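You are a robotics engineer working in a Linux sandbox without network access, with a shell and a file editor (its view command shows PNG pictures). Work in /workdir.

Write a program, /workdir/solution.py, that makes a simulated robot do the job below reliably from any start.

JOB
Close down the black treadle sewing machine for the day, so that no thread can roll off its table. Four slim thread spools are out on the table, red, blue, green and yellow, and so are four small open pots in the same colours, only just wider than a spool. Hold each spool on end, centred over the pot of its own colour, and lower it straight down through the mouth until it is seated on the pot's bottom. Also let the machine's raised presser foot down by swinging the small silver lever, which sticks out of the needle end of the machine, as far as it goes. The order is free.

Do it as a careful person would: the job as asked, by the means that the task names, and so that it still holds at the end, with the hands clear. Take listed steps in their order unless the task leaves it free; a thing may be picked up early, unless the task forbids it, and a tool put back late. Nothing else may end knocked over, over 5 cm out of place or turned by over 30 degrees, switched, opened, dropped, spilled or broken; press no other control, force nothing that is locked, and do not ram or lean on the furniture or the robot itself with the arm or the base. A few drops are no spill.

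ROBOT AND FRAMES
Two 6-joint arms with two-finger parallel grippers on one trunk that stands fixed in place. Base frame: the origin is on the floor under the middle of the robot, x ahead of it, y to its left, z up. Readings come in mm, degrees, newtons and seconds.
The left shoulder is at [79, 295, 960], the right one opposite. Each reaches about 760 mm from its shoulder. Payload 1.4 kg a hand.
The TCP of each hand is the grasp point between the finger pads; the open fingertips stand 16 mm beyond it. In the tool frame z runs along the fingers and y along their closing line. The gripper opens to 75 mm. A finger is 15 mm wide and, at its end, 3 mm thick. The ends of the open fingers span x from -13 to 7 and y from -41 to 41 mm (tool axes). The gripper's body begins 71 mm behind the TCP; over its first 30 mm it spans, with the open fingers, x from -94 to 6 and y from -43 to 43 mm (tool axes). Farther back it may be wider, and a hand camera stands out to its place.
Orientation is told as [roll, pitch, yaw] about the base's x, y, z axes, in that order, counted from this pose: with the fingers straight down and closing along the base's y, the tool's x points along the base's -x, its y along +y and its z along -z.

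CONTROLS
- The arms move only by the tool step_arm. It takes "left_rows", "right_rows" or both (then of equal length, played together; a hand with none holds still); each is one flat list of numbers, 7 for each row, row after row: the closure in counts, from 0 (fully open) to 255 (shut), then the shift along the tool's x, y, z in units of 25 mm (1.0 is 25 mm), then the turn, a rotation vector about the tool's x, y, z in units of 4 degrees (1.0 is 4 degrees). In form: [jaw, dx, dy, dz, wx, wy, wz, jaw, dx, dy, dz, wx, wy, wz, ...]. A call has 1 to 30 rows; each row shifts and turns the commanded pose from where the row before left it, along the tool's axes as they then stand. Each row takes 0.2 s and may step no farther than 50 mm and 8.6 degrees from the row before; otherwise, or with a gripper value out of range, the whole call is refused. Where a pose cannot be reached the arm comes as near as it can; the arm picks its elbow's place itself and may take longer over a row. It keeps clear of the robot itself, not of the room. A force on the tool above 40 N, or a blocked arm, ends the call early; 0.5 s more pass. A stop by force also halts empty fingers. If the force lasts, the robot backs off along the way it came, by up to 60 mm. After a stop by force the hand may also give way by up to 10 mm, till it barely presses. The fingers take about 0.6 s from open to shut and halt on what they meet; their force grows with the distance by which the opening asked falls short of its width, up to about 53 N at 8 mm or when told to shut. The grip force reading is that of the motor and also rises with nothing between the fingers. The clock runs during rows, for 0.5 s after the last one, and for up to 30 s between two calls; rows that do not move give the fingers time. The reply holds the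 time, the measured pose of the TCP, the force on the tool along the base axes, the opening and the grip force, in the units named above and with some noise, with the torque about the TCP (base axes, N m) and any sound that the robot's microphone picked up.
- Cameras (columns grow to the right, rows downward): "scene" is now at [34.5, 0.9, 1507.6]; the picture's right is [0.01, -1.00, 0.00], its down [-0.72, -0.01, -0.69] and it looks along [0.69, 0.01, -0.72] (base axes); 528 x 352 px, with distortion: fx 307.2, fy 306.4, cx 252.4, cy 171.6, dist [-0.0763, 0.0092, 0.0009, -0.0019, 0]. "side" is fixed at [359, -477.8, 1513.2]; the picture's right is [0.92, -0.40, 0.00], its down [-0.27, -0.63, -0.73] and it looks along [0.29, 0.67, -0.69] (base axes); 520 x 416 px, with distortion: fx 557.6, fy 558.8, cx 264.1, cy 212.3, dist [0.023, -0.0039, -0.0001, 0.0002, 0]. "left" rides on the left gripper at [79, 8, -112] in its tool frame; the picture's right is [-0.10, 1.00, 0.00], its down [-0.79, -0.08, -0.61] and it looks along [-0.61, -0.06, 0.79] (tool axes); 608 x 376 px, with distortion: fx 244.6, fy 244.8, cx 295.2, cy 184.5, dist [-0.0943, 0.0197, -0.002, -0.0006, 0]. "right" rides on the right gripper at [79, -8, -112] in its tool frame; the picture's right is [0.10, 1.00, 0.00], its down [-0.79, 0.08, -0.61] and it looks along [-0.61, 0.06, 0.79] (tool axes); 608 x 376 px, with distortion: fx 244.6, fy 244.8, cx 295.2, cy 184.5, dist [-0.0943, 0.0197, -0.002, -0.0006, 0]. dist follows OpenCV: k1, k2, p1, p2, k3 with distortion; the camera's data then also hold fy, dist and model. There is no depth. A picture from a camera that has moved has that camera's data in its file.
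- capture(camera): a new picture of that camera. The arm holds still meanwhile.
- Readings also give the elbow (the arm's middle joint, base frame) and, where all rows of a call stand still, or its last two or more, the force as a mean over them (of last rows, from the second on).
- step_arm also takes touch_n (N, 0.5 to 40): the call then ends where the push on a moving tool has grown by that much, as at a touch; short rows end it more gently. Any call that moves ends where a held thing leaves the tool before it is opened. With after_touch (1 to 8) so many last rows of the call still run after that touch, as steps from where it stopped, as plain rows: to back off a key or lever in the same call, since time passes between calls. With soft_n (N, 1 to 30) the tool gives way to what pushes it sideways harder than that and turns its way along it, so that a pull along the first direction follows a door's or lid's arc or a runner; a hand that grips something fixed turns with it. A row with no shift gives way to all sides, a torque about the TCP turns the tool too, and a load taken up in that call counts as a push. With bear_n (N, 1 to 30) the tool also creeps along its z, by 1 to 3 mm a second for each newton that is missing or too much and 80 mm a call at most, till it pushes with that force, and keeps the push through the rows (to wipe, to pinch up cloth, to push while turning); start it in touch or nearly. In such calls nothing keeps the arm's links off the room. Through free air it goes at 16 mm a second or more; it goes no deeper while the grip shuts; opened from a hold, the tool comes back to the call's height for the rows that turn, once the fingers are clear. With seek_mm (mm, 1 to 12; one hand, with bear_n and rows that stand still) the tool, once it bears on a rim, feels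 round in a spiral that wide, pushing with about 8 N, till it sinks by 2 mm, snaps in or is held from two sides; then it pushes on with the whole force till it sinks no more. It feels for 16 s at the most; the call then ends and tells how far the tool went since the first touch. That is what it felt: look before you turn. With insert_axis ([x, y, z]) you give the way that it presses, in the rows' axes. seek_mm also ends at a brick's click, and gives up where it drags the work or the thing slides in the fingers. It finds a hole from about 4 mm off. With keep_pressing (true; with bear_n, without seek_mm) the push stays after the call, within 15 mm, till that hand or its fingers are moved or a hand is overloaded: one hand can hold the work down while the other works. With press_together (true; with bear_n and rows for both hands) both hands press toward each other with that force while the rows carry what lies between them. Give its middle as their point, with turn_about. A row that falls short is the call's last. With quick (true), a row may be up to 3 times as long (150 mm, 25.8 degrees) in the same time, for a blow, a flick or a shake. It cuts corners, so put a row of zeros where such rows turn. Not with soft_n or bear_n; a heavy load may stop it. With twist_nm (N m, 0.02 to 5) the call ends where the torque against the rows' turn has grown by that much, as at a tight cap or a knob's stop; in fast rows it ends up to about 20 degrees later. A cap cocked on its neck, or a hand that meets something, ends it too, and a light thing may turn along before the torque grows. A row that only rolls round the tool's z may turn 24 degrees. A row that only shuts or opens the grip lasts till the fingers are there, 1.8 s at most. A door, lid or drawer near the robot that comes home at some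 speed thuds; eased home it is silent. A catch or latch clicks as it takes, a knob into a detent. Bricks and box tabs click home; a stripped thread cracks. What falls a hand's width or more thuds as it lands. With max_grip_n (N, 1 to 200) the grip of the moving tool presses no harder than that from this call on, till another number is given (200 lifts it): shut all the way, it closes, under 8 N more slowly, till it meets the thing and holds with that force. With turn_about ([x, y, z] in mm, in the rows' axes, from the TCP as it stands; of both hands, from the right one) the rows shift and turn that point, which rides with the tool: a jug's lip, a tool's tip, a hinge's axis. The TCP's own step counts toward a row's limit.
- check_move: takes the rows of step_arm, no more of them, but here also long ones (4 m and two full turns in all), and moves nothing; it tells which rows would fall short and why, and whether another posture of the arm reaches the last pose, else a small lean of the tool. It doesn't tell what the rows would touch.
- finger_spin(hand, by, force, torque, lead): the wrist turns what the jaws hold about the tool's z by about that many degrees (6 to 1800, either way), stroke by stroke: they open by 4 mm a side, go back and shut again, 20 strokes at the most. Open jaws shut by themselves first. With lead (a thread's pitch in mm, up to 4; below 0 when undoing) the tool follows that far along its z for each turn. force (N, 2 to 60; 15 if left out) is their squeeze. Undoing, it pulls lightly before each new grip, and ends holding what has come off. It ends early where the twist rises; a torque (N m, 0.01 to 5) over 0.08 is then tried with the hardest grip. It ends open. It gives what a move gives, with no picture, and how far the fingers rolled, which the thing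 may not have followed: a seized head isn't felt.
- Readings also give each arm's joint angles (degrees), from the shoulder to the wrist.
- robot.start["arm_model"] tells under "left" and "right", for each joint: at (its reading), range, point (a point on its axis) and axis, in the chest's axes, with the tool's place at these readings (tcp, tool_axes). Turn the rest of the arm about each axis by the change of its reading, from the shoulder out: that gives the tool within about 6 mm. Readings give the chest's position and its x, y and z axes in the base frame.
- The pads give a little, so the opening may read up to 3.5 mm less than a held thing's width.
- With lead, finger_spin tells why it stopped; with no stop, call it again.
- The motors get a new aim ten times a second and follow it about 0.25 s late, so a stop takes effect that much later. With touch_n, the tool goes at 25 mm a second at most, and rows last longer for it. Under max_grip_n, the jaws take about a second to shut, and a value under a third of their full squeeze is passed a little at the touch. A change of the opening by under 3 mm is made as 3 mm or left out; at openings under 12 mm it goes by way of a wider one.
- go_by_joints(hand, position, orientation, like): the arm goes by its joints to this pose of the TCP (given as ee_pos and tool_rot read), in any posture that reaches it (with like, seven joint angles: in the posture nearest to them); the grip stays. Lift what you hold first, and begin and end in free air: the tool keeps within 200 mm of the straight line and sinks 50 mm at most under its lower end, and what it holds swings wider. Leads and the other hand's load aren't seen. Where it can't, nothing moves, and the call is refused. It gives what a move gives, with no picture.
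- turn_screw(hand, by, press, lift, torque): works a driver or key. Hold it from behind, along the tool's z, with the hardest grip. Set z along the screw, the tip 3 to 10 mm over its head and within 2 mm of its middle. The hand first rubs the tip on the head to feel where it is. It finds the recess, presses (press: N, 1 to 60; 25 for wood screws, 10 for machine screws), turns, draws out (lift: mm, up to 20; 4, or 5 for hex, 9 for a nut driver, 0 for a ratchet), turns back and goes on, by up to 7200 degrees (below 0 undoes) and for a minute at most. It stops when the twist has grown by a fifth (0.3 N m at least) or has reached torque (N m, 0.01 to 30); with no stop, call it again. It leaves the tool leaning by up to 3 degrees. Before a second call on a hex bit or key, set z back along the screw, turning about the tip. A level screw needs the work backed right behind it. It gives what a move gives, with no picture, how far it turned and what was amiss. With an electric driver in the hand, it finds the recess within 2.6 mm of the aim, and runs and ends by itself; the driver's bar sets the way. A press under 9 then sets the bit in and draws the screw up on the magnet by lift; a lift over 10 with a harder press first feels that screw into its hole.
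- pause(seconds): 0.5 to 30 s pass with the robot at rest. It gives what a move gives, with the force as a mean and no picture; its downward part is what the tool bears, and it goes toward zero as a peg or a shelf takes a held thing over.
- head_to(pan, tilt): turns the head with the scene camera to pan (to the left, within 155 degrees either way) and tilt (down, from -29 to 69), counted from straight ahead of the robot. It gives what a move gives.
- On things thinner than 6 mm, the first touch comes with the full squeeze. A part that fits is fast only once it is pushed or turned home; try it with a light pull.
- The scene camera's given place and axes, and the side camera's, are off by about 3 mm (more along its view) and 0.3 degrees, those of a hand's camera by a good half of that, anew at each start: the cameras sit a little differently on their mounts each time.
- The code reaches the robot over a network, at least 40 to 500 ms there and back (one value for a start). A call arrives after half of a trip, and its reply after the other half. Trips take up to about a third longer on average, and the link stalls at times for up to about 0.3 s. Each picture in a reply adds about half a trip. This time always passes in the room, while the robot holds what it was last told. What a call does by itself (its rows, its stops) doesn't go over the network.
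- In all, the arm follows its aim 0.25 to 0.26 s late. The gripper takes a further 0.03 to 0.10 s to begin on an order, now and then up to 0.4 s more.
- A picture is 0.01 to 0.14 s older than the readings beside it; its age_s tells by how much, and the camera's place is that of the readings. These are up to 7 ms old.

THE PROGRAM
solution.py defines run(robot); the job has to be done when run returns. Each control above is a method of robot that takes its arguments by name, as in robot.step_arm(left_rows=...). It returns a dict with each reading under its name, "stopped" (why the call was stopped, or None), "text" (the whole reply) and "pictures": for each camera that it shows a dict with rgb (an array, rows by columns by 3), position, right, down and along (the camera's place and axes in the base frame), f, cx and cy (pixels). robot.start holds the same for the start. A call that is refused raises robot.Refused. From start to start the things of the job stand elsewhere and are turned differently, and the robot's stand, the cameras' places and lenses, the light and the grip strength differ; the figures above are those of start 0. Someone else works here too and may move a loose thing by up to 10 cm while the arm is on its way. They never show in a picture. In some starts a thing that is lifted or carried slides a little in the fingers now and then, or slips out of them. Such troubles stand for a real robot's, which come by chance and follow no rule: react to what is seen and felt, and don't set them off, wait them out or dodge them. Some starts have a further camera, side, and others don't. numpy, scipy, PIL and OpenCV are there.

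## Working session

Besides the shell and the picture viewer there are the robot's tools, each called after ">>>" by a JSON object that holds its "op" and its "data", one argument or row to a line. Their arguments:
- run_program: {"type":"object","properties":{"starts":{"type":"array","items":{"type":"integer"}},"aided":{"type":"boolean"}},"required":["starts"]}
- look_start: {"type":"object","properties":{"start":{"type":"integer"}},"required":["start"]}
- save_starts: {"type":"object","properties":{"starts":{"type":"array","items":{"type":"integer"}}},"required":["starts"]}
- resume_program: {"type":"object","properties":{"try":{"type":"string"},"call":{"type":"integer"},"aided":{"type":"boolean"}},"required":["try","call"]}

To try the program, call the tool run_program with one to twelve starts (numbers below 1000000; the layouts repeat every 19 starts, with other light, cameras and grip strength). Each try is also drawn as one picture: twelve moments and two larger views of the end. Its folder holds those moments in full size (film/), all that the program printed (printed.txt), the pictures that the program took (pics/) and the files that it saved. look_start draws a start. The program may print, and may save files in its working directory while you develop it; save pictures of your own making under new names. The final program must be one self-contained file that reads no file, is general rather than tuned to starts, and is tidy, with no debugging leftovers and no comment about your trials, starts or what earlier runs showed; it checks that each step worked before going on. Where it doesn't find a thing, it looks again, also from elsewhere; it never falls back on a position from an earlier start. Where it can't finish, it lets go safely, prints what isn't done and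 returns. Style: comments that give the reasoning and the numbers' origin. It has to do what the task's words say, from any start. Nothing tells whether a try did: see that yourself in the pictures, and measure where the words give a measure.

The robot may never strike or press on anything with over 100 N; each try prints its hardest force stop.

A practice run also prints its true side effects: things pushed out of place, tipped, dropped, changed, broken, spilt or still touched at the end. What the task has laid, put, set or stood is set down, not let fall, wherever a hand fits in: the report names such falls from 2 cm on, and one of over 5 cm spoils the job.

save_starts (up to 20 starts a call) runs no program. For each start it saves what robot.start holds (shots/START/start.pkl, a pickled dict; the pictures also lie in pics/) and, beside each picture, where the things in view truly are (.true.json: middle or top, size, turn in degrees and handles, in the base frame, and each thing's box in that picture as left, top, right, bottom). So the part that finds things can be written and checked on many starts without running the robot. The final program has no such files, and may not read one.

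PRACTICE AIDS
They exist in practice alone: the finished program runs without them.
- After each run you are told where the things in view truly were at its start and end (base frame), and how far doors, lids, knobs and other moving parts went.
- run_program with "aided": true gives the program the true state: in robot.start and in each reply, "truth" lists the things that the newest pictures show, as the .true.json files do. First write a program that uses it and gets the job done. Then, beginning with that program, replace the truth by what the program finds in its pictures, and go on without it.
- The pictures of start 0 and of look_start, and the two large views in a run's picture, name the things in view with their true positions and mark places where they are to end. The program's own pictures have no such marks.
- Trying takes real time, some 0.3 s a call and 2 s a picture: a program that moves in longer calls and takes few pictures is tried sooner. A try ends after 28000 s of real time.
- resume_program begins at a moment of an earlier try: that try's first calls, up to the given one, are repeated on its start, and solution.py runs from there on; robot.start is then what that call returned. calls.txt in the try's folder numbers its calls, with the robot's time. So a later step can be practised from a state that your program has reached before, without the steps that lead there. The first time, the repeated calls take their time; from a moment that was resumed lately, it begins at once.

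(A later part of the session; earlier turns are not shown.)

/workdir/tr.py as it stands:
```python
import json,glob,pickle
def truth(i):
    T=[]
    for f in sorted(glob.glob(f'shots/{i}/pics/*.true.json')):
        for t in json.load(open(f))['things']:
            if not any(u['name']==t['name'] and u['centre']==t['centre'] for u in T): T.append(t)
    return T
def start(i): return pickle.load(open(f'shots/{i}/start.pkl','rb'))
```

View /workdir/v/a.png

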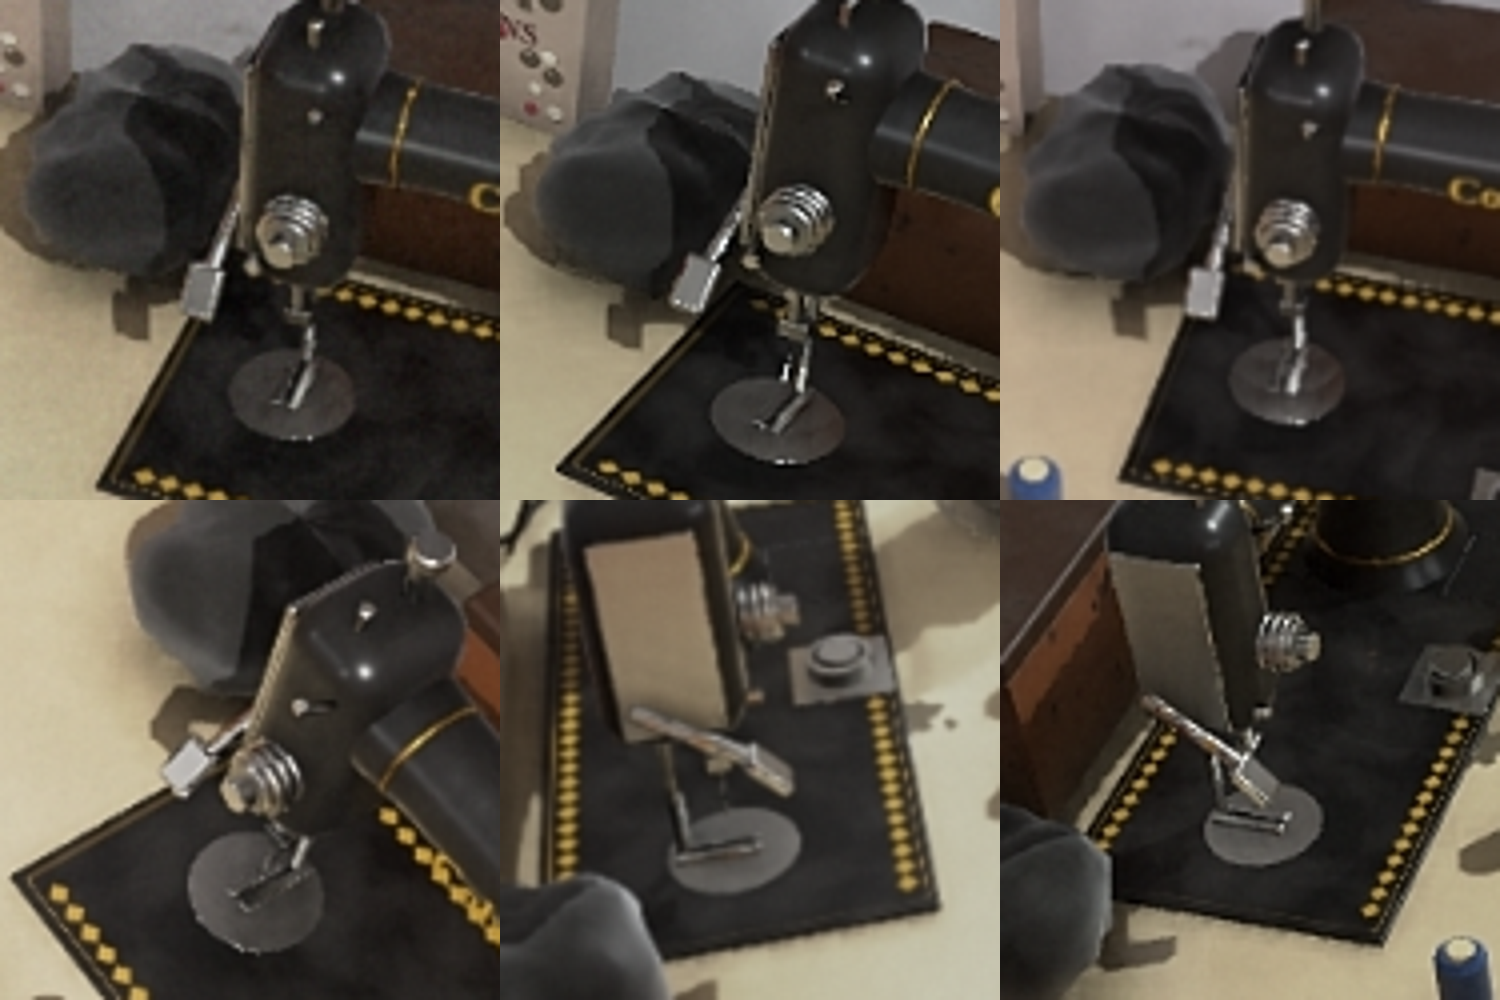

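View /workdir/v/b.png

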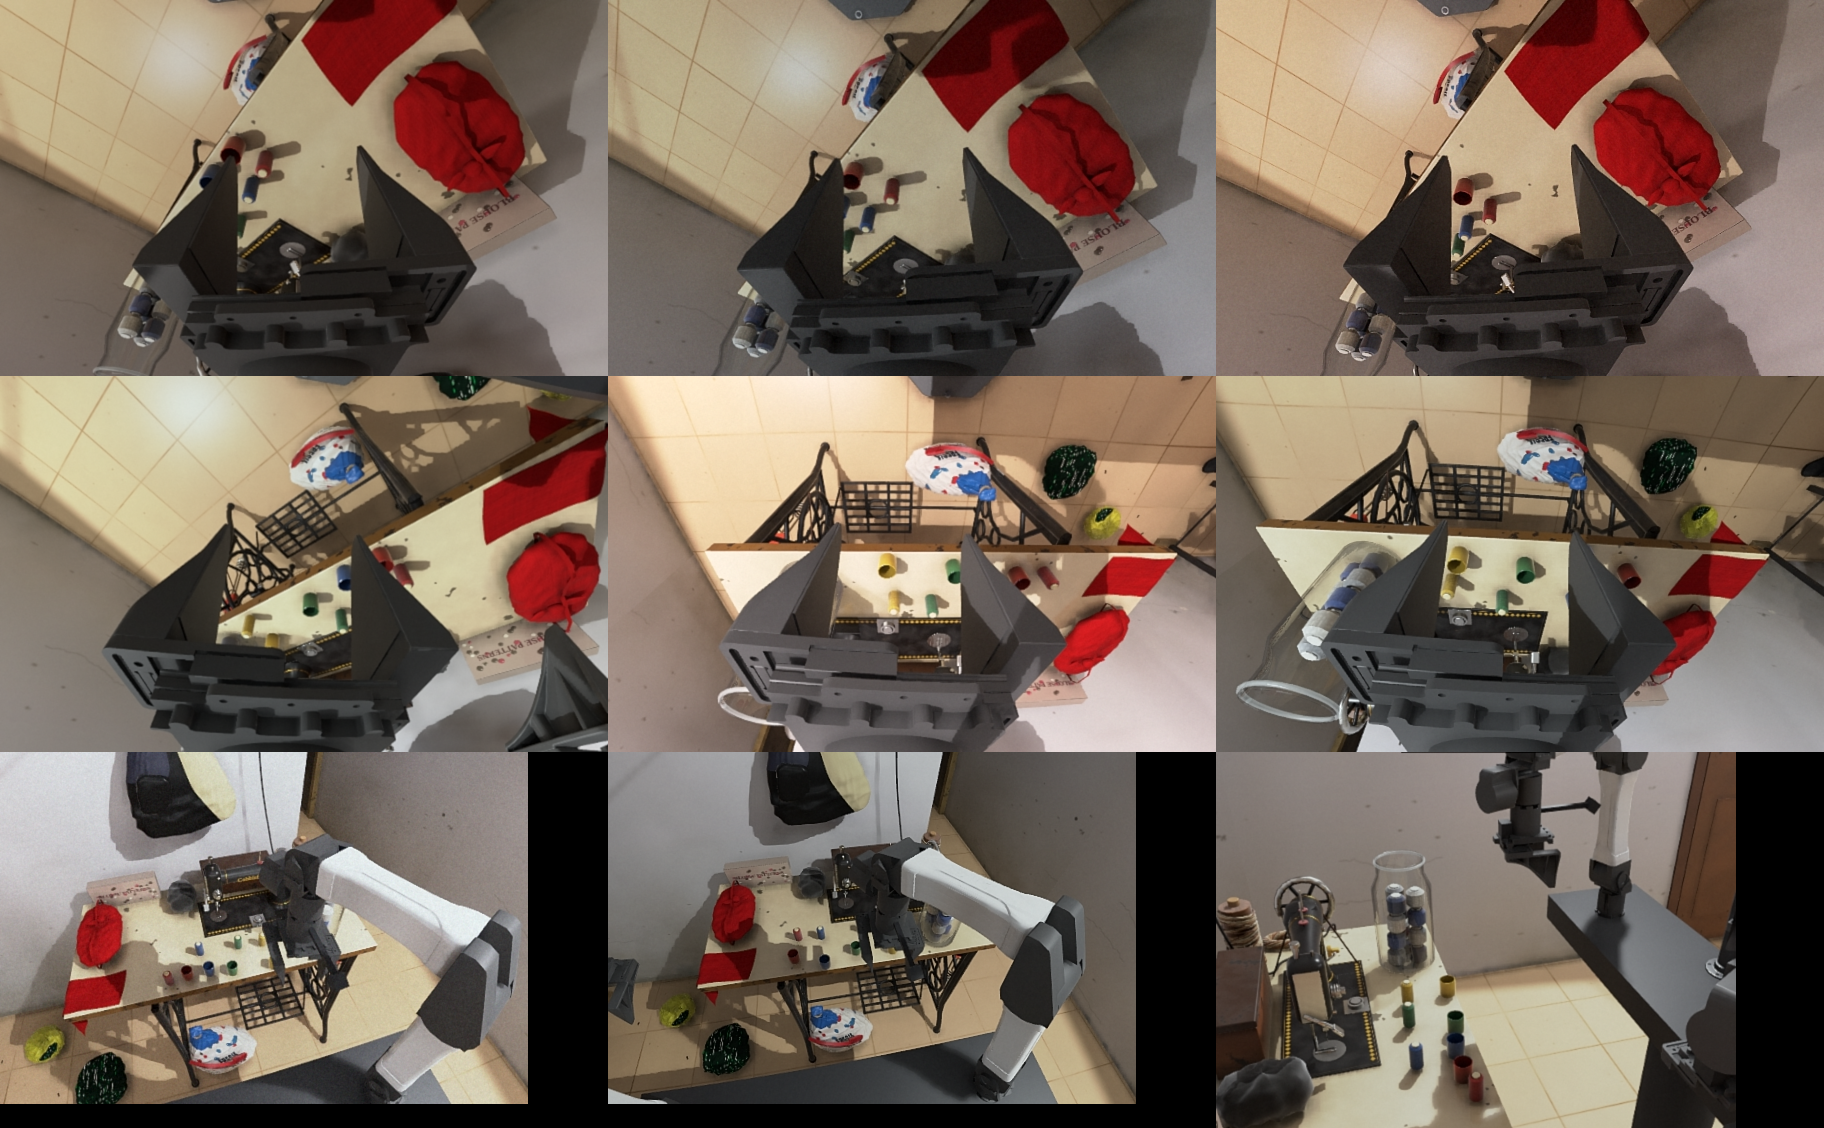

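```bash
cd /workdir; cat > kin.py <<'E'
import numpy as np
from scipy.spatial.transform import Rotation as Rot
R0=np.diag([-1.,1,-1])
def rpy2R(r): return Rot.from_euler('xyz',r,degrees=True).as_matrix()@R0
def R2rpy(R): return Rot.from_matrix(R@R0.T).as_euler('xyz',degrees=True)
def toolR(yaw,pitch):
    return Rot.from_euler('z',yaw,degrees=True).as_matrix()@Rot.from_euler('y',-pitch,degrees=True).as_matrix()@R0
class Arm:
    def __init__(s,start,side):
        m=start['arm_model'][side]; s.m=m
        s.c=np.array(start['chest position']); s.at=np.array(m['at']); s.rng=np.array(m['range'])
        s.pt=np.array(m['point'])+s.c; s.ax=np.array(m['axis']); s.tcp=np.array(m['tcp'])+s.c; s.R=np.array(m['tool_axes']).T
    def fk(s,q,full=False):
        R=np.eye(3); t=np.zeros(3); P=[]
        for i in range(7):
            P.append(R@s.pt[i]+t)
            if i==2: continue
            Ri=Rot.from_rotvec(s.ax[i]/np.linalg.norm(s.ax[i])*np.radians(q[i]-s.at[i])).as_matrix()
            t=t+R@(s.pt[i]-Ri@s.pt[i]); R=R@Ri
        return (R@s.tcp+t,R@s.R,P) if full else (R@s.tcp+t,R@s.R)
E
python3 -c "
from tr import *; from kin import *
np.set_printoptions(precision=2,suppress=True)
for i in (0,1,10):
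  s=start(i)
  for side in ('left','right'):
    a=Arm(s,side)
    p,R,P=a.fk([0,0,0,90,90,90,0],True)
    print(side,p,R2rpy(R),np.array(P)[[0,1,3,4,5,6]].tolist() if 0 else np.round(np.array(P)[[0,1,3,4,5,6]],1).tolist())
a=Arm(start(0),'left'); b=Arm(start(0),'right')
for q in ([0,0,0,90,0,90,0],[0,0,0,90,90,60,0],[0,0,0,90,90,90,30],[0,80,0,10,0,90,0],[30,0,0,90,90,90,0]):
    print(q,a.fk(q)[0],R2rpy(a.fk(q)[1]),b.fk(q)[0],R2rpy(b.fk(q)[1]))
for i in range(19):
    s=start(i); p=s['pictures']['left']; R=rpy2R(s['left_tool_rot']); c=R.T@(p['position']-s['left_ee_pos']); print(i,c,R.T@p['along'],R.T@p['right'],p['f'],p['rgb'].shape,p['dist'][:2],s['pictures']['scene']['f'],s['pictures']['scene']['position'])
"
```

```text
left [ 281.21  299.84 1043.56] [-0.01  0.   -0.01] [[60.2, 299.9, 919.0], [80.2, 299.8, 959.9], [80.2, 299.9, 1223.9], [325.2, 299.9, 1283.9], [364.7, 299.9, 1209.9], [325.2, 299.9, 1174.6]]
right [ 281.13 -300.16 1043.59] [ 0. -0.  0.] [[60.2, -300.1, 919.0], [80.1, -300.1, 959.9], [80.1, -300.1, 1223.9], [325.2, -300.0, 1283.9], [364.7, -300.1, 1209.9], [325.2, -300.1, 1174.6]]
left [ 280.94  299.98 1043.66] [-0.  0. -0.] [[60.0, 300.0, 919.1], [80.0, 300.0, 960.0], [80.0, 300.0, 1224.0], [325.0, 300.0, 1284.0], [364.5, 299.9, 1210.0], [324.9, 300.0, 1174.7]]
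right [ 280.97 -300.   1043.74] [-0. -0. -0.] [[60.0, -300.0, 919.1], [80.0, -299.9, 960.0], [80.0, -299.9, 1224.0], [325.0, -300.0, 1284.0], [364.5, -300.0, 1210.0], [325.0, -300.0, 1174.7]]
left [ 280.89  300.   1043.86] [-0.01 -0.    0.  ] [[59.9, 300.0, 919.3], [79.9, 300.0, 960.2], [79.9, 300.0, 1224.2], [324.9, 299.9, 1284.2], [364.4, 300.0, 1210.2], [324.9, 300.0, 1174.9]]
right [ 280.91 -299.99 1043.87] [0.   0.01 0.01] [[59.9, -300.0, 919.3], [80.0, -300.0, 960.2], [80.0, -300.0, 1224.2], [324.9, -299.9, 1284.2], [364.4, -300.0, 1210.2], [324.9, -300.0, 1174.9]]
[0, 0, 0, 90, 0, 90, 0] [ 565.59  299.84 1239.91] [ 52.73 -89.99 -52.73] [ 565.54 -300.18 1239.87] [-90.99 -89.99  90.98]
[0, 0, 0, 90, 90, 60, 0] [ 281.21  216.69 1065.86] [-30.01   0.    -0.01] [ 281.13 -216.97 1065.82] [30. -0.  0.]
[0, 0, 0, 90, 90, 90, 30] [ 287.11  277.85 1043.56] [-0.    0.01 29.99] [ 287.03 -278.12 1043.59] [  0.   0. -30.]
[0, 80, 0, 10, 0, 90, 0] [ 825.52  299.83 1021.67] [ 52.73 -89.99 -52.73] [ 825.53 -300.2  1021.71] [-90.99 -89.99  90.98]
[30, 0, 0, 90, 90, 90, 0] [ 251.57  189.35 1043.56] [ -0.01   0.   -30.01] [ 251.56 -189.69 1043.59] [ 0. -0. 30.]
0 [  79.11    7.68 -111.93] [-0.61 -0.06  0.79] [-0.1  1.   0. ] 244.6 (376, 608, 3) [-0.09  0.02] 307.2 [  34.5    0.9 1507.6]
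1 [  79.04    7.52 -111.95] [-0.61 -0.06  0.79] [-0.1  1.   0. ] 244.6 (376, 608, 3) [-0.09  0.02] 249.7 [  23.1  -32.2 1501. ]
2 [  78.88    7.64 -111.42] [-0.61 -0.06  0.79] [-0.1  1.  -0. ] 244.6 (376, 608, 3) [-0.09  0.02] 271.9 [  23.9   32.4 1502.1]
3 [  78.91    8.4  -112.19] [-0.61 -0.06  0.79] [-0.1  1.   0. ] 244.6 (376, 608, 3) [-0.09  0.02] 275.3 [  34.4   21.9 1512.6]
4 [  79.07    8.08 -112.01] [-0.61 -0.06  0.79] [-0.1  1.   0. ] 244.6 (376, 608, 3) [-0.09  0.02] 253.8 [  35.1  -11.2 1510.1]
5 [  79.01    7.69 -112.34] [-0.61 -0.06  0.79] [-0.1  1.   0. ] 244.6 (376, 608, 3) [-0.09  0.02] 280.5 [  22.1   -8.8 1491.6]
6 [  78.8     7.21 -112.01] [-0.61 -0.06  0.79] [-0.1  1.   0. ] 244.6 (376, 608, 3) [-0.09  0.02] 259.9 [  28.8   -3.1 1499.1]
7 [  78.79    7.7  -111.98] [-0.61 -0.06  0.79] [-0.1  1.   0. ] 244.6 (376, 608, 3) [-0.09  0.02] 242.7 [  20.5    7.  1489.8]
8 [  79.29    7.72 -112.08] [-0.61 -0.06  0.79] [-0.1  1.  -0. ] 244.6 (376, 608, 3) [-0.09  0.02] 298.5 [  17.5  -11.  1487.4]
9 [  79.21    7.47 -111.73] [-0.61 -0.06  0.79] [-0.1  1.  -0. ] 244.6 (376, 608, 3) [-0.09  0.02] 254.3 [  26.8   34.6 1507.8]
10 [  79.08    7.85 -112.22] [-0.61 -0.06  0.79] [-0.1  1.   0. ] 244.6 (376, 608, 3) [-0.09  0.02] 281.9 [  29.7  -21.  1504.4]
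11 [  79.19    7.58 -112.21] [-0.61 -0.06  0.79] [-0.1  1.   0. ] 244.6 (376, 608, 3) [-0.09  0.02] 272.2 [  29.4   -3.5 1499.9]
12 [  78.88    7.85 -112.11] [-0.61 -0.06  0.79] [-0.1  1.  -0. ] 244.6 (376, 608, 3) [-0.09  0.02] 272.4 [  29.8  -13.7 1500.3]
13 [  79.07    7.44 -111.74] [-0.61 -0.06  0.79] [-0.1  1.   0. ] 244.6 (376, 608, 3) [-0.09  0.02] 301.0 [  19.2   18.6 1490.8]
14 [  79.17    8.01 -112.1 ] [-0.61 -0.06  0.79] [-0.1  1.  -0. ] 244.6 (376, 608, 3) [-0.09  0.02] 271.0 [  29.2    3.9 1499.6]
15 [  78.97    7.7  -112.27] [-0.61 -0.06  0.79] [-0.1  1.  -0. ] 244.6 (376, 608, 3) [-0.09  0.02] 252.0 [  15.3  -23.5 1488.6]
16 [  79.55    8.13 -112.18] [-0.61 -0.06  0.79] [-0.1  1.   0. ] 244.6 (376, 608, 3) [-0.09  0.02] 311.4 [  26.4    3.9 1496. ]
17 [  78.77    7.95 -111.99] [-0.61 -0.06  0.79] [-0.1  1.   0. ] 244.6 (376, 608, 3) [-0.09  0.02] 291.1 [  34.8   16.5 1511. ]
18 [  78.93    8.   -111.89] [-0.61 -0.06  0.79] [-0.1  1.   0. ] 244.6 (376, 608, 3) [-0.09  0.02] 271.4 [  28.3   13.6 1500. ]
```

```bash
cd /workdir; cat >> kin.py <<'E'

def ik(side,p,R):
    """analytic; returns q (7) or None, and stretch (wrist distance)"""
    sg=1 if side=='left' else -1
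    W=p-166.4*R[:,2]-44*R[:,0]-np.array([60,300*sg,960.])
    az=np.arctan2(W[1],W[0]); e=np.array([np.cos(az),np.sin(az),0]); n=np.array([-e[1],e[0],0]); up=np.array([0,0,1.])
    z=R[:,2]; zn=z@n; d=z-zn*n; d/=np.linalg.norm(d)
    q6=90+sg*np.degrees(np.arcsin(zn))
    a6=np.cross(d,n)   # points outward when tool is down
    y0=np.cross(a6,z)
    q7=sg*np.degrees(np.arctan2(-R[:,1]@a6,R[:,1]@y0))
    P=W-74*d; r=P@e-20; h=P[2]; D=np.hypot(r,h); L1=264; L2=np.hypot(245,60)
    if D>L1+L2: return None,D
    bend=np.degrees(np.arccos((D*D-L1*L1-L2*L2)/(2*L1*L2)))
    q4=bend+np.degrees(np.arctan2(60,245))
    q2=np.degrees(np.arctan2(r,h)-np.arccos((D*D+L1*L1-L2*L2)/(2*D*L1)))
    q5=np.degrees(np.arctan2(-d[2],d@e))-q2-q4+90
    return np.array([-sg*np.degrees(az),q2,0,q4,q5,q6,q7]),D
E
python3 -c "
from tr import *; from kin import *
np.set_printoptions(precision=1,suppress=True,linewidth=200)
s=start(0)
for side in ('left','right'):
  a=Arm(s,side)
  for q in ([10,40,0,70,40,70,30],[-20,70,0,40,10,110,-80]):
    p,R=a.fk(q); print(q,ik(side,p,R))
rng=a.rng
for th in (-60,-45,-30,-15,0,15,30,40,45,50,55,60,65,75,90):
  row=[]
  for al in (0,15,30,45,60,75,90,105,120,135,150):
    best=0
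    for r in range(300,800,5):
      q,D=ik('right',np.array([60+r,-300,815.]),toolR(al,th))
      if q is not None and D<510 and np.all(q>=rng[:,0]-1e-6) and np.all(q<=rng[:,1]+1e-6): best=r
    row.append(best)
  print(th,row, (toolR(0,th)@[79,0,-112]).round())
import numpy as np
for i in range(19):
    T=truth(i); o=[]
    S=[t['centre'] for t in T if t['name']=='thread spool']; P=[t['centre'] for t in T if t['name']=='bead pot']
    for a,b in zip(sorted(S,key=lambda c:-c[1]),sorted(P,key=lambda c:-c[1])):
        o.append([int(max(np.hypot(c[0]-60,c[1]-y) for c in (a,b))) for y in (300,-300)])
    print(i,o)
"
```

```text
[10, 40, 0, 70, 40, 70, 30] (array([10. , 40.1,  0. , 69.9, 40. , 70. , 30. ]), np.float64(455.518772885577))
[-20, 70, 0, 40, 10, 110, -80] (array([-20. ,  70.1,   0. ,  39.9,  10. , 110. , -80. ]), np.float64(502.86067275002233))
[10, 40, 0, 70, 40, 70, 30] (array([10., 40.,  0., 70., 40., 70., 30.]), np.float64(455.413549038076))
[-20, 70, 0, 40, 10, 110, -80] (array([-20. ,  70.1,   0. ,  39.9,  10.1, 110. , -80. ]), np.float64(502.9018653165585))
-60 [0, 0, 0, 0, 0, 345, 450, 540, 615, 315, 0] [ 57.   0. 124.]
-45 [0, 0, 0, 305, 355, 415, 485, 545, 605, 335, 0] [ 23.   0. 135.]
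-30 [335, 340, 355, 380, 415, 460, 500, 545, 590, 315, 0] [-12.   0. 136.]
-15 [415, 415, 425, 440, 460, 485, 510, 540, 565, 0, 0] [-47.   0. 129.]
0 [475, 475, 480, 485, 495, 505, 515, 530, 540, 0, 0] [-79.   0. 112.]
15 [540, 535, 535, 530, 530, 525, 515, 510, 0, 0, 0] [-105.    0.   88.]
30 [600, 600, 590, 575, 560, 535, 515, 490, 0, 0, 0] [-124.    0.   57.]
40 [645, 640, 625, 605, 575, 545, 505, 0, 0, 0, 0] [-133.    0.   35.]
45 [665, 660, 645, 620, 585, 545, 500, 0, 0, 0, 0] [-135.    0.   23.]
50 [680, 675, 660, 635, 595, 545, 495, 0, 0, 0, 0] [-137.    0.   11.]
55 [700, 695, 675, 645, 605, 550, 485, 0, 0, 0, 0] [-137.    0.   -0.]
60 [715, 710, 690, 660, 615, 550, 465, 0, 0, 0, 0] [-136.    0.  -12.]
65 [725, 720, 700, 670, 625, 550, 0, 0, 0, 0, 0] [-135.    0.  -24.]
75 [745, 740, 720, 690, 640, 540, 0, 0, 0, 0, 0] [-129.    0.  -47.]
90 [760, 750, 730, 695, 655, 0, 0, 0, 0, 0, 0] [-112.    0.  -79.]
0 [[422, 603], [488, 616], [588, 659], [763, 711]]
1 [[465, 573], [546, 589], [635, 612], [753, 644]]
2 [[443, 654], [524, 665], [637, 667], [763, 696]]
3 [[500, 610], [561, 609], [626, 636], [753, 669]]
4 [[521, 619], [644, 641], [712, 663], [785, 682]]
5 [[413, 626], [545, 667], [622, 661], [739, 663]]
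6 [[426, 640], [556, 650], [624, 662], [740, 714]]
7 [[472, 632], [544, 657], [599, 678], [741, 686]]
8 [[424, 616], [555, 660], [612, 665], [736, 695]]
9 [[458, 664], [549, 643], [612, 665], [756, 659]]
10 [[512, 597], [600, 602], [664, 544], [709, 514]]
11 [[461, 600], [588, 626], [636, 614], [751, 658]]
12 [[570, 662], [595, 613], [676, 555], [716, 496]]
13 [[482, 576], [574, 612], [655, 638], [791, 682]]
14 [[437, 637], [506, 642], [603, 637], [680, 666]]
15 [[557, 604], [605, 619], [690, 664], [809, 657]]
16 [[467, 660], [532, 664], [602, 660], [748, 694]]
17 [[433, 653], [503, 643], [631, 647], [748, 706]]
18 [[473, 599], [525, 607], [672, 646], [777, 683]]
```

```bash
cd /workdir; cat > exp_lib.py <<'E'
import pickle, time
LOG=[]
def show(tag,r,side):
    print(tag,'t',r['time'],'pos',r[side+'_ee_pos'],'rot',r[side+'_tool_rot'],'F',r[side+'_wrist_force'],'w',r[side+'_grip_width'],r[side+'_finger_force'],'stop',r['stopped'],list(r.get('pictures',{})))
    LOG.append((tag,r))
def rows_to(p0,R0_,p1,R1,jaw,step=25,dstep=5,n=None):
    rv=Rot.from_matrix(R0_.T@R1).as_rotvec()
    n=n or max(1,int(np.ceil(max(np.linalg.norm(p1-p0)/step,np.degrees(np.linalg.norm(rv))/dstep))))
    rows=[];R=R0_;d=(p1-p0)/n;dR=Rot.from_rotvec(rv/n).as_matrix()
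    for k in range(n):
        rows+=[jaw]+list(map(float,R.T@d/25))+list(map(float,np.degrees(rv/n)/4)); R=R@dR
    return rows
def pose(r,side): return np.array(r[side+'_ee_pos']),rpy2R(r[side+'_tool_rot'])
def dump(): pickle.dump(LOG,open('log.pkl','wb'))
E
cat > e1.py <<'E'
def run(robot):
    r=robot.start; side='right'
    p,R=pose(r,side)
    r=robot.step_arm(right_rows=[0,0,0,0,0,0,0]); print(r['text']); print([k for k in r]); show('zero',r,side)
    for k in range(2):
        r=robot.step_arm(right_rows=[0,0,0,0,0,0,0]); show('zero',r,side)
    r=robot.check_move(right_rows=[0,-30,0,0,0,0,0]); print(r['text'])
    r=robot.head_to(pan=5,tilt=48); show('head',r,side)
    r=robot.go_by_joints(hand='left',position=[250,480,1050],orientation=[0,-30,20]); show('goL',r,'left')
    r=robot.go_by_joints(hand='right',position=[300,-330,1000],orientation=[0,-45,0]); print(r['text']); show('goR',r,side)
    r=robot.capture(camera='scene'); show('cap',r,side); print(r['text'])
    tgt=np.array([655,-121,812.]); Rt=toolR(17,60); pre=tgt-40*Rt[:,2]+[0,0,40]
    print('target',pre,R2rpy(Rt))
    r=robot.go_by_joints(hand='right',position=list(map(float,pre)),orientation=list(map(float,R2rpy(Rt)))); show('pre',r,side)
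    for c in ('right','side','scene'): r=robot.capture(camera=c); show('cap',r,side)
    for k in range(2):
        r=robot.step_arm(right_rows=[0,0,0,0,0,0,0]); show('zero',r,side)
    for d in ([0,1,0],[0,-1,0],[0,0,1],[0,0,-1],[.956,.292,0],[-.956,-.292,0]):
        for k in range(6):
            r=robot.step_arm(right_rows=[0]+list(map(float,Rt.T@d*2/25))+[0,0,0]); show('step %s'%d,r,side)
        r=robot.capture(camera='right'); show('cap',r,side)
    dump()
E
cat kin.py exp_lib.py e1.py > solution.py
```

```text
(no output)
```

>>> {"op": "run_program", "data": {
  "starts": [0],
  "aided": true
}}

```text
start 0: the program crashed; ended at 8 s after 8 calls; force stops 0; side effects: none; picture: runs/002_start0/film.png
truly, at the start (base frame, mm): thread spool middle [457.0, 155.0, 788.0], turned -41.0 degrees; bead pot middle [434.0, 107.0, 779.0], turned -101.0 degrees; thread spool middle [509.0, 122.0, 788.0], turned -67.0 degrees; bead pot middle [484.0, 57.0, 779.0], turned 20.0 degrees; thread spool middle [601.0, 78.0, 788.0], turned 122.0 degrees; bead pot middle [569.0, 5.0, 779.0], turned -110.0 degrees; thread spool middle [655.0, -121.0, 788.0], turned -65.0 degrees; bead pot middle [731.0, -64.0, 779.0], turned -143.0 degrees; treadle machine foot lever middle [687.0, 194.0, 847.0], turned to 50.0 degrees (shut 0.0, open 50.0); red sash middle [254.0, 347.0, 727.0], its own corners [[176.0, 344.0, 605.0], [292.0, 226.0, 761.0], [386.0, 294.0, 762.0], [258.0, 421.0, 627.0]], 54% lying open; tied bundle middle [436.0, 461.0, 798.0], turned -45.0 degrees; treadle machine needle bar middle [718.0, 173.0, 881.0], slid to 0.0 (shut 0.0, open 28.0); rag ball middle [709.0, 328.0, 799.0], turned -45.0 degrees
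truly, at the end (base frame, mm): thread spool middle [457.0, 155.0, 788.0], turned -41.0 degrees; bead pot middle [434.0, 107.0, 779.0], turned -101.0 degrees; thread spool middle [509.0, 122.0, 788.0], turned -67.0 degrees; bead pot middle [484.0, 57.0, 779.0], turned 20.0 degrees; thread spool middle [601.0, 78.0, 788.0], turned 122.0 degrees; bead pot middle [569.0, 5.0, 779.0], turned -110.0 degrees; thread spool middle [655.0, -121.0, 788.0], turned -65.0 degrees; bead pot middle [731.0, -64.0, 779.0], turned -143.0 degrees; treadle machine foot lever middle [687.0, 194.0, 847.0], turned to 50.0 degrees (shut 0.0, open 50.0); tied bundle middle [436.0, 461.0, 798.0], turned -45.0 degrees; red sash middle [254.0, 347.0, 727.0], its own corners [[176.0, 344.0, 605.0], [292.0, 226.0, 761.0], [386.0, 294.0, 762.0], [258.0, 421.0, 627.0]], 54% lying open; pattern box middle [618.0, 519.0, 812.0], turned -45.0 degrees
truly, parts that move: treadle machine foot lever turns from 0 (shut) to 50 (open) degrees: 50 at the start, 50 to 50 on the way, 50 at the end; treadle machine needle bar slides from 0 (shut) to 28 (open) mm: 0 at the start, 0 to 0 on the way, 0 at the end
w', 'right_ee_pos', 'right_tool_rot', 'right_wrist_force', 'right_mean force', 'right_moment', 'right_grip_width', 'right_finger_force', 'right_joint angles', 'right_elbow', "right joints allow a turn about the tool's z of", 'chest position', 'chest axes', 'head pan, tilt', 'truth', 'pictures']
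zero t 0.8 pos [265.3, -60.6, 1000.7] rot [0.4, 0.2, 0.1] F [0.0, -0.4, -0.4] w 75.0 0.0 stop None []
zero t 1.7 pos [265.3, -60.6, 1000.7] rot [0.4, 0.2, 0.1] F [0.0, 0.3, 0.0] w 75.0 0.0 stop None []
zero t 2.6 pos [265.3, -60.6, 1000.7] rot [0.4, 0.2, 0.1] F [-0.3, -0.4, -0.5] w 75.0 0.1 stop None []
right hand would fall short: row 1 (row 1: joint 4 at its end (1 is at the shoulder); short by 677.0 mm and 0.0 degrees; no clear posture reaches the last pose from here)
head t 4.0 pos [265.3, -60.6, 1000.7] rot [0.4, 0.2, 0.1] F [0.2, 0.3, 0.7] w 75.0 0.0 stop None []
goL t 5.6 pos [249.9, 481.8, 1049.9] rot [0.1, -29.7, 20.3] F [2.4, 0.9, 1.5] w 75.0 0.1 stop None []
time: 7.2
left_ee_pos: [250.1, 481.6, 1049.8]
left_tool_rot: [0.1, -29.7, 20.3]
left_wrist_force: [1.6, 1.0, 1.5]
left_moment: [0.01, 0.03, 0.09]
left_grip_width: 75.0
left_finger_force: 0.1
left_joint angles: [-48.2, -16.1, 0.0, 104.1, 65.2, 76.7, -24.6]
left_elbow: [23.8, 260.1, 1214.1]
right_ee_pos: [301.2, -330.4, 1001.1]
right_tool_rot: [-0.2, -44.7, -0.2]
right_wrist_force: [2.8, -0.4, 3.2]
right_moment: [0.05, 0.1, 0.0]
right_grip_width: 75.0
right_finger_force: 0.0
right_joint angles: [-10.7, -38.2, 0.0, 133.8, 40.0, 82.9, -7.4]
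right_elbow: [-81.0, -272.9, 1168.0]
chest position: [0.2, -0.1, 959.9]
chest axes: [[1.0, -0.0001, 0.0], [0.0001, 1.0, 0.0], [0.0, 0.0, 1.0]]
head pan, tilt: [5.0, 48.0]
goR t 7.2 pos [301.2, -330.4, 1001.1] rot [-0.2, -44.7, -0.2] F [2.8, -0.4, 3.2] w 75.0 0.0 stop None []
Traceback (most recent call last):
  File "solution.py", line 63, in run
    r=robot.capture(camera='scene'); show('cap',r,side); print(r['text'])
                                     ~~~~^^^^^^^^^^^^^^
  File "solution.py", line 42, in show
    print(tag,'t',r['time'],'pos',r[side+'_ee_pos'],'rot',r[side+'_tool_rot'],'F',r[side+'_wrist_force'],'w',r[side+'_grip_width'],r[side+'_finger_force'],'stop',r['stopped'],list(r.get('pictures',{})))
                  ~^^^^^^^^
KeyError: 'time'
```

```bash
cd /workdir; head -c 1500 runs/002_start0/printed.txt | tail -c 900; ls runs/002_start0 runs/002_start0/*/ | head -30; cat runs/002_start0/calls.txt | cut -c1-200
python3 - <<'E'
s=open('exp_lib.py').read()
a=s.index('def show'); b=s.index('def rows_to')
s=s[:a]+'''def show(tag,r,side):
    LOG.append((tag,r))
    with open('trace.txt','a') as f:
        if 'time' not in r: print(tag,list(r),r['text'][:200],file=f); return
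        print(tag,'t',r['time'],'pos',r[side+'_ee_pos'],'rot',r[side+'_tool_rot'],'F',r[side+'_wrist_force'],'w',r[side+'_grip_width'],r[side+'_finger_force'],r['stopped'] or '',file=f)
'''+s[b:]
open('exp_lib.py','w').write(s)
s=open('e1.py').read().replace("print(r['text']);","").replace("; print(r['text'])","").replace(" print([k for k in r]);","")
open('e1.py','w').write(s)
E
cat kin.py exp_lib.py e1.py > solution.py; python3 -c "import ast;ast.parse(open('solution.py').read())"
```

```text
89.6, 43.6]
right_elbow: [127.8, -234.8, 1213.2]
right joints allow a turn about the tool's z of: [70.0, -170.0]
chest position: [0.2, -0.1, 959.9]
chest axes: [[1.0, 0.0, 0.0], [0.0, 1.0, 0.0], [0.0, 0.0, 1.0]]
head pan, tilt: [0.7, 46.0]
['stopped', 'text', 'time', 'left_ee_pos', 'left_tool_rot', 'left_wrist_force', 'left_mean force', 'left_moment', 'left_grip_width', 'left_finger_force', 'left_joint angles', 'left_elbow', 'right_ee_pos', 'right_tool_rot', 'right_wrist_force', 'right_mean force', 'right_moment', 'right_grip_width', 'right_finger_force', 'right_joint angles', 'right_elbow', "right joints allow a turn about the tool's z of", 'chest position', 'chest axes', 'head pan, tilt', 'truth', 'pictures']
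zero t 0.8 pos [265.3, -60.6, 1000.7] rot [0.4, 0.2, 0.1] F [0.0, -0.4, -0.4] w 75.0 0.0 stop None []
zero t 1.7 pos [265.3, -60.6, 1000.7] rot [0.4, 0.2, 0.1] F [0.0, 0.3, 0.0] wruns/002_start0:
calls.txt
film
film.png
pics
printed.txt
solution.py

runs/002_start0/film/:
00_0s.png
01_0s.png
02_6s.png
03_6s.png
04_6s.png
05_6s.png
06_7s.png
07_7s.png
08_7s.png
09_7s.png
10_8s.png
11_8s.png

runs/002_start0/pics/:
000_left.json
000_left.png
000_right.json
000_right.png
000_scene.json
000_scene.png
000_side.json
1 0.8 s step_arm
2 1.7 s step_arm
3 2.6 s step_arm
4 2.8 s check_move
5 4.0 s head_to
6 5.6 s go_by_joints
7 7.2 s go_by_joints
8 7.4 s capture
```

>>> {"op": "run_program", "data": {
  "starts": [0],
  "aided": true
}}

```text
start 0: the program ran to its end; ended at 46 s after 56 calls; force stops 0; side effects: none; picture: runs/003_start0/film.png
truly, at the start (base frame, mm): thread spool middle [457.0, 155.0, 788.0], turned -41.0 degrees; bead pot middle [434.0, 107.0, 779.0], turned -101.0 degrees; thread spool middle [509.0, 122.0, 788.0], turned -67.0 degrees; bead pot middle [484.0, 57.0, 779.0], turned 20.0 degrees; thread spool middle [601.0, 78.0, 788.0], turned 122.0 degrees; bead pot middle [569.0, 5.0, 779.0], turned -110.0 degrees; thread spool middle [655.0, -121.0, 788.0], turned -65.0 degrees; bead pot middle [731.0, -64.0, 779.0], turned -143.0 degrees; treadle machine foot lever middle [687.0, 194.0, 847.0], turned to 50.0 degrees (shut 0.0, open 50.0); red sash middle [254.0, 347.0, 727.0], its own corners [[176.0, 344.0, 605.0], [292.0, 226.0, 761.0], [386.0, 294.0, 762.0], [258.0, 421.0, 627.0]], 54% lying open; tied bundle middle [436.0, 461.0, 798.0], turned -45.0 degrees; treadle machine needle bar middle [718.0, 173.0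, 881.0], slid to 0.0 (shut 0.0, open 28.0); rag ball middle [709.0, 328.0, 799.0], turned -45.0 degrees
truly, at the end (base frame, mm): thread spool middle [457.0, 155.0, 788.0], turned -41.0 degrees; bead pot middle [434.0, 107.0, 779.0], turned -101.0 degrees; thread spool middle [509.0, 122.0, 788.0], turned -67.0 degrees; bead pot middle [484.0, 57.0, 779.0], turned 20.0 degrees; thread spool middle [601.0, 78.0, 788.0], turned 122.0 degrees; bead pot middle [569.0, 5.0, 779.0], turned -110.0 degrees; thread spool middle [655.0, -121.0, 788.0], turned -65.0 degrees; bead pot middle [731.0, -64.0, 779.0], turned -143.0 degrees; treadle machine foot lever middle [687.0, 194.0, 847.0], turned to 50.0 degrees (shut 0.0, open 50.0); thread cop middle [759.0, -179.0, 876.0], turned -45.0 degrees; thread cop middle [757.0, -175.0, 831.0], turned -45.0 degrees; thread cop middle [761.0, -183.0, 921.0], turned -45.0 degrees; thread cop middle [755.0, -171.0, 786.0], turned -45.0 degrees; thread cop middle [782.0, -135.0, 876.0], turned -45.0 degrees; tall plastic jar middle [783.0, -164.0, 887.0], turned -45.0 degrees; thread cop middle [778.0, -135.0, 921.0], turned -45.0 degrees
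truly, parts that move: treadle machine foot lever turns from 0 (shut) to 50 (open) degrees: 50 at the start, 50 to 50 on the way, 50 at the end; treadle machine needle bar slides from 0 (shut) to 28 (open) mm: 0 at the start, 0 to 0 on the way, 0 at the end
target [ 621.8726315  -131.12805295  872.        ] [  0. -60.  17.]
```

```bash
cd /workdir; ls runs/003_start0 runs/003_start0/pics | tr '\n' ' '; grep -v '^cap' runs/003_start0/trace.txt | tail -42 | cut -c1-150; cat > mont.py <<'E'
import sys
from PIL import Image
def mont(files,out,cols=2,scale=1,crop=None):
    ims=[Image.open(f).convert('RGB') if isinstance(f,str) else Image.fromarray(f) for f in files]
    if crop: ims=[i.crop(crop) for i in ims]
    ims=[i.resize((int(i.size[0]*scale),int(i.size[1]*scale)),Image.BICUBIC) for i in ims]
    w,h=max(i.size[0] for i in ims),max(i.size[1] for i in ims)
    M=Image.new('RGB',(w*cols,h*((len(ims)+cols-1)//cols)))
    for n,im in enumerate(ims): M.paste(im,((n%cols)*w,(n//cols)*h))
    M.save(out)
if __name__=='__main__': mont(sys.argv[4:],sys.argv[1],int(sys.argv[2]),float(sys.argv[3]))
E
python3 mont.py v/a.png 2 1.5 $(ls runs/003_start0/pics/*.png | sed -n 5,8p)
```

```text
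runs/003_start0: calls.txt film film.png log.pkl pics printed.txt solution.py trace.txt  runs/003_start0/pics: 000_left.json 000_left.png 000_right.json 000_right.png 000_scene.json 000_scene.png 000_side.json 000_side.png 009_scene.json 009_scene.png 011_right.json 011_right.png 012_side.json 012_side.png 013_scene.json 013_scene.png 023_right.json 023_right.png 031_right.json 031_right.png 039_right.json 039_right.png 047_right.json 047_right.png 055_right.json 055_right.png 063_right.json 063_right.png head t 4.0 pos [265.3, -60.6, 1000.7] rot [0.4, 0.2, 0.1] F [0.2, 0.3, 0.7] w 75.0 0.0 
goL t 5.6 pos [250.1, 481.1, 1050.0] rot [0.4, -29.6, 20.1] F [2.9, 1.5, 2.7] w 75.0 0.1 
goR t 7.1 pos [300.7, -330.5, 1001.5] rot [0.2, -44.8, -0.5] F [3.1, 1.3, 3.4] w 75.0 0.0 
pre t 9.2 pos [618.9, -131.3, 872.4] rot [-0.5, -59.5, 18.0] F [-5.9, -2.7, 2.0] w 75.0 0.1 
zero t 10.9 pos [619.5, -130.9, 873.0] rot [0.0, -59.7, 17.4] F [-3.2, -1.9, 1.3] w 75.0 0.0 
zero t 11.8 pos [619.5, -130.9, 873.0] rot [0.0, -59.7, 17.4] F [-2.2, -1.0, 1.3] w 75.0 0.0 
step [0, 1, 0] t 12.7 pos [619.6, -130.2, 873.9] rot [0.0, -59.8, 17.4] F [-2.5, -1.7, 0.5] w 75.0 0.0 
step [0, 1, 0] t 13.6 pos [620.3, -129.7, 874.0] rot [-0.1, -59.9, 17.3] F [-5.2, -1.8, 0.4] w 75.0 0.0 
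step [0, 1, 0] t 14.5 pos [620.0, -127.7, 874.5] rot [0.0, -60.0, 17.3] F [-4.1, -2.5, 1.6] w 75.0 0.1 
step [0, 1, 0] t 15.4 pos [620.2, -125.6, 874.7] rot [0.0, -60.0, 17.3] F [-7.2, -2.5, 1.4] w 75.0 0.1 
step [0, 1, 0] t 16.4 pos [620.7, -123.7, 875.7] rot [-0.1, -60.2, 17.3] F [-6.6, -2.9, -0.3] w 75.0 0.0 
step [0, 1, 0] t 17.3 pos [621.5, -121.2, 875.0] rot [-0.1, -60.2, 17.3] F [-0.5, -1.1, -0.5] w 75.0 0.1 
step [0, -1, 0] t 18.5 pos [621.7, -121.6, 874.9] rot [-0.1, -60.3, 17.3] F [-1.4, 0.4, 1.1] w 75.0 0.0 
step [0, -1, 0] t 19.3 pos [621.8, -122.5, 874.8] rot [-0.1, -60.2, 17.2] F [-0.3, -0.4, -0.3] w 75.0 0.1 
step [0, -1, 0] t 20.2 pos [622.3, -124.1, 874.9] rot [0.0, -60.2, 17.1] F [-1.2, 0.3, 1.1] w 75.0 0.0 
step [0, -1, 0] t 21.1 pos [622.7, -125.0, 875.1] rot [0.0, -60.2, 17.0] F [2.5, 1.4, 1.0] w 75.0 0.0 
step [0, -1, 0] t 22.0 pos [623.0, -127.1, 874.4] rot [0.0, -60.2, 16.8] F [2.5, 1.3, 0.1] w 75.0 0.0 
step [0, -1, 0] t 22.9 pos [621.4, -129.0, 872.2] rot [0.1, -59.8, 16.7] F [5.7, 2.1, -0.1] w 75.0 0.1 
step [0, 0, 1] t 24.1 pos [621.4, -129.1, 872.1] rot [0.1, -59.8, 16.6] F [2.1, 1.8, -0.9] w 75.0 0.1 
step [0, 0, 1] t 25.0 pos [621.4, -129.2, 872.2] rot [0.1, -59.8, 16.6] F [2.8, 1.0, -1.0] w 75.0 0.1 
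step [0, 0, 1] t 25.9 pos [621.1, -129.4, 871.4] rot [0.1, -59.6, 16.6] F [2.0, 1.3, -2.5] w 75.0 0.0 
step [0, 0, 1] t 26.8 pos [620.6, -129.8, 870.9] rot [0.1, -59.4, 16.6] F [0.4, 0.6, -1.6] w 75.0 0.1 
step [0, 0, 1] t 27.7 pos [620.1, -129.9, 872.9] rot [0.1, -59.3, 16.6] F [1.9, 0.8, -2.4] w 75.0 0.1 
step [0, 0, 1] t 28.6 pos [619.2, -130.3, 872.4] rot [0.1, -59.0, 16.6] F [0.5, 0.2, -2.8] w 75.0 0.1 
step [0, 0, -1] t 29.8 pos [619.2, -130.4, 872.6] rot [0.1, -59.0, 16.6] F [1.9, 0.9, -2.3] w 75.0 0.0 
step [0, 0, -1] t 30.7 pos [619.2, -130.5, 872.4] rot [0.1, -59.0, 16.6] F [1.9, 1.0, -1.8] w 75.0 0.0 
step [0, 0, -1] t 31.6 pos [619.4, -130.5, 872.5] rot [0.1, -59.1, 16.6] F [0.3, -0.1, -0.5] w 75.0 0.1 
step [0, 0, -1] t 32.5 pos [620.3, -130.0, 873.5] rot [0.1, -59.5, 16.6] F [1.7, 0.5, -0.5] w 75.0 0.1 
step [0, 0, -1] t 33.4 pos [620.7, -130.0, 873.7] rot [0.1, -59.6, 16.6] F [0.5, 0.3, 0.1] w 75.0 0.1 
step [0, 0, -1] t 34.2 pos [621.8, -130.0, 875.0] rot [0.2, -60.0, 16.6] F [0.8, 0.8, 0.9] w 75.0 0.1 
step [0.956, 0.292, 0] t 35.4 pos [621.8, -130.0, 874.8] rot [0.2, -59.9, 16.6] F [-3.8, 0.3, 1.1] w 75.0 0.1 
step [0.956, 0.292, 0] t 36.3 pos [623.6, -129.4, 874.2] rot [0.2, -60.0, 16.6] F [-1.1, 0.7, -0.7] w 75.0 0.1 
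step [0.956, 0.292, 0] t 37.2 pos [626.3, -128.5, 876.4] rot [0.2, -60.4, 16.6] F [-5.3, -1.5, 1.6] w 75.0 0.0 
step [0.956, 0.292, 0] t 38.1 pos [628.3, -127.8, 876.3] rot [0.2, -60.5, 16.6] F [-5.1, -1.9, 1.3] w 75.0 0.1 
step [0.956, 0.292, 0] t 39.0 pos [630.5, -127.4, 876.7] rot [0.2, -60.5, 16.6] F [-5.9, -2.1, 0.9] w 75.0 0.1 
step [0.956, 0.292, 0] t 39.9 pos [632.7, -126.7, 877.3] rot [0.2, -60.6, 16.6] F [-4.9, -1.2, 0.2] w 75.0 0.0 
step [-0.956, -0.292, 0] t 41.1 pos [632.7, -126.8, 877.4] rot [0.2, -60.6, 16.6] F [-0.7, 1.5, 1.8] w 75.0 0.0 
step [-0.956, -0.292, 0] t 42.1 pos [631.2, -127.1, 875.5] rot [0.2, -60.4, 16.6] F [2.1, 1.5, 1.6] w 75.0 0.0 
step [-0.956, -0.292, 0] t 42.9 pos [627.4, -128.3, 869.7] rot [0.2, -59.6, 16.6] F [3.7, 1.2, -0.9] w 75.0 0.1 
step [-0.956, -0.292, 0] t 43.8 pos [625.9, -128.9, 867.9] rot [0.2, -59.4, 16.6] F [5.6, 2.4, -1.8] w 75.0 0.1 
step [-0.956, -0.292, 0] t 44.7 pos [623.0, -129.8, 864.3] rot [0.2, -59.0, 16.6] F [2.6, 0.3, -2.0] w 75.0 0.1 
step [-0.956, -0.292, 0] t 45.6 pos [621.0, -130.3, 864.5] rot [0.2, -59.0, 16.6] F [4.7, 1.3, -1.1] w 75.0 0.1 
```

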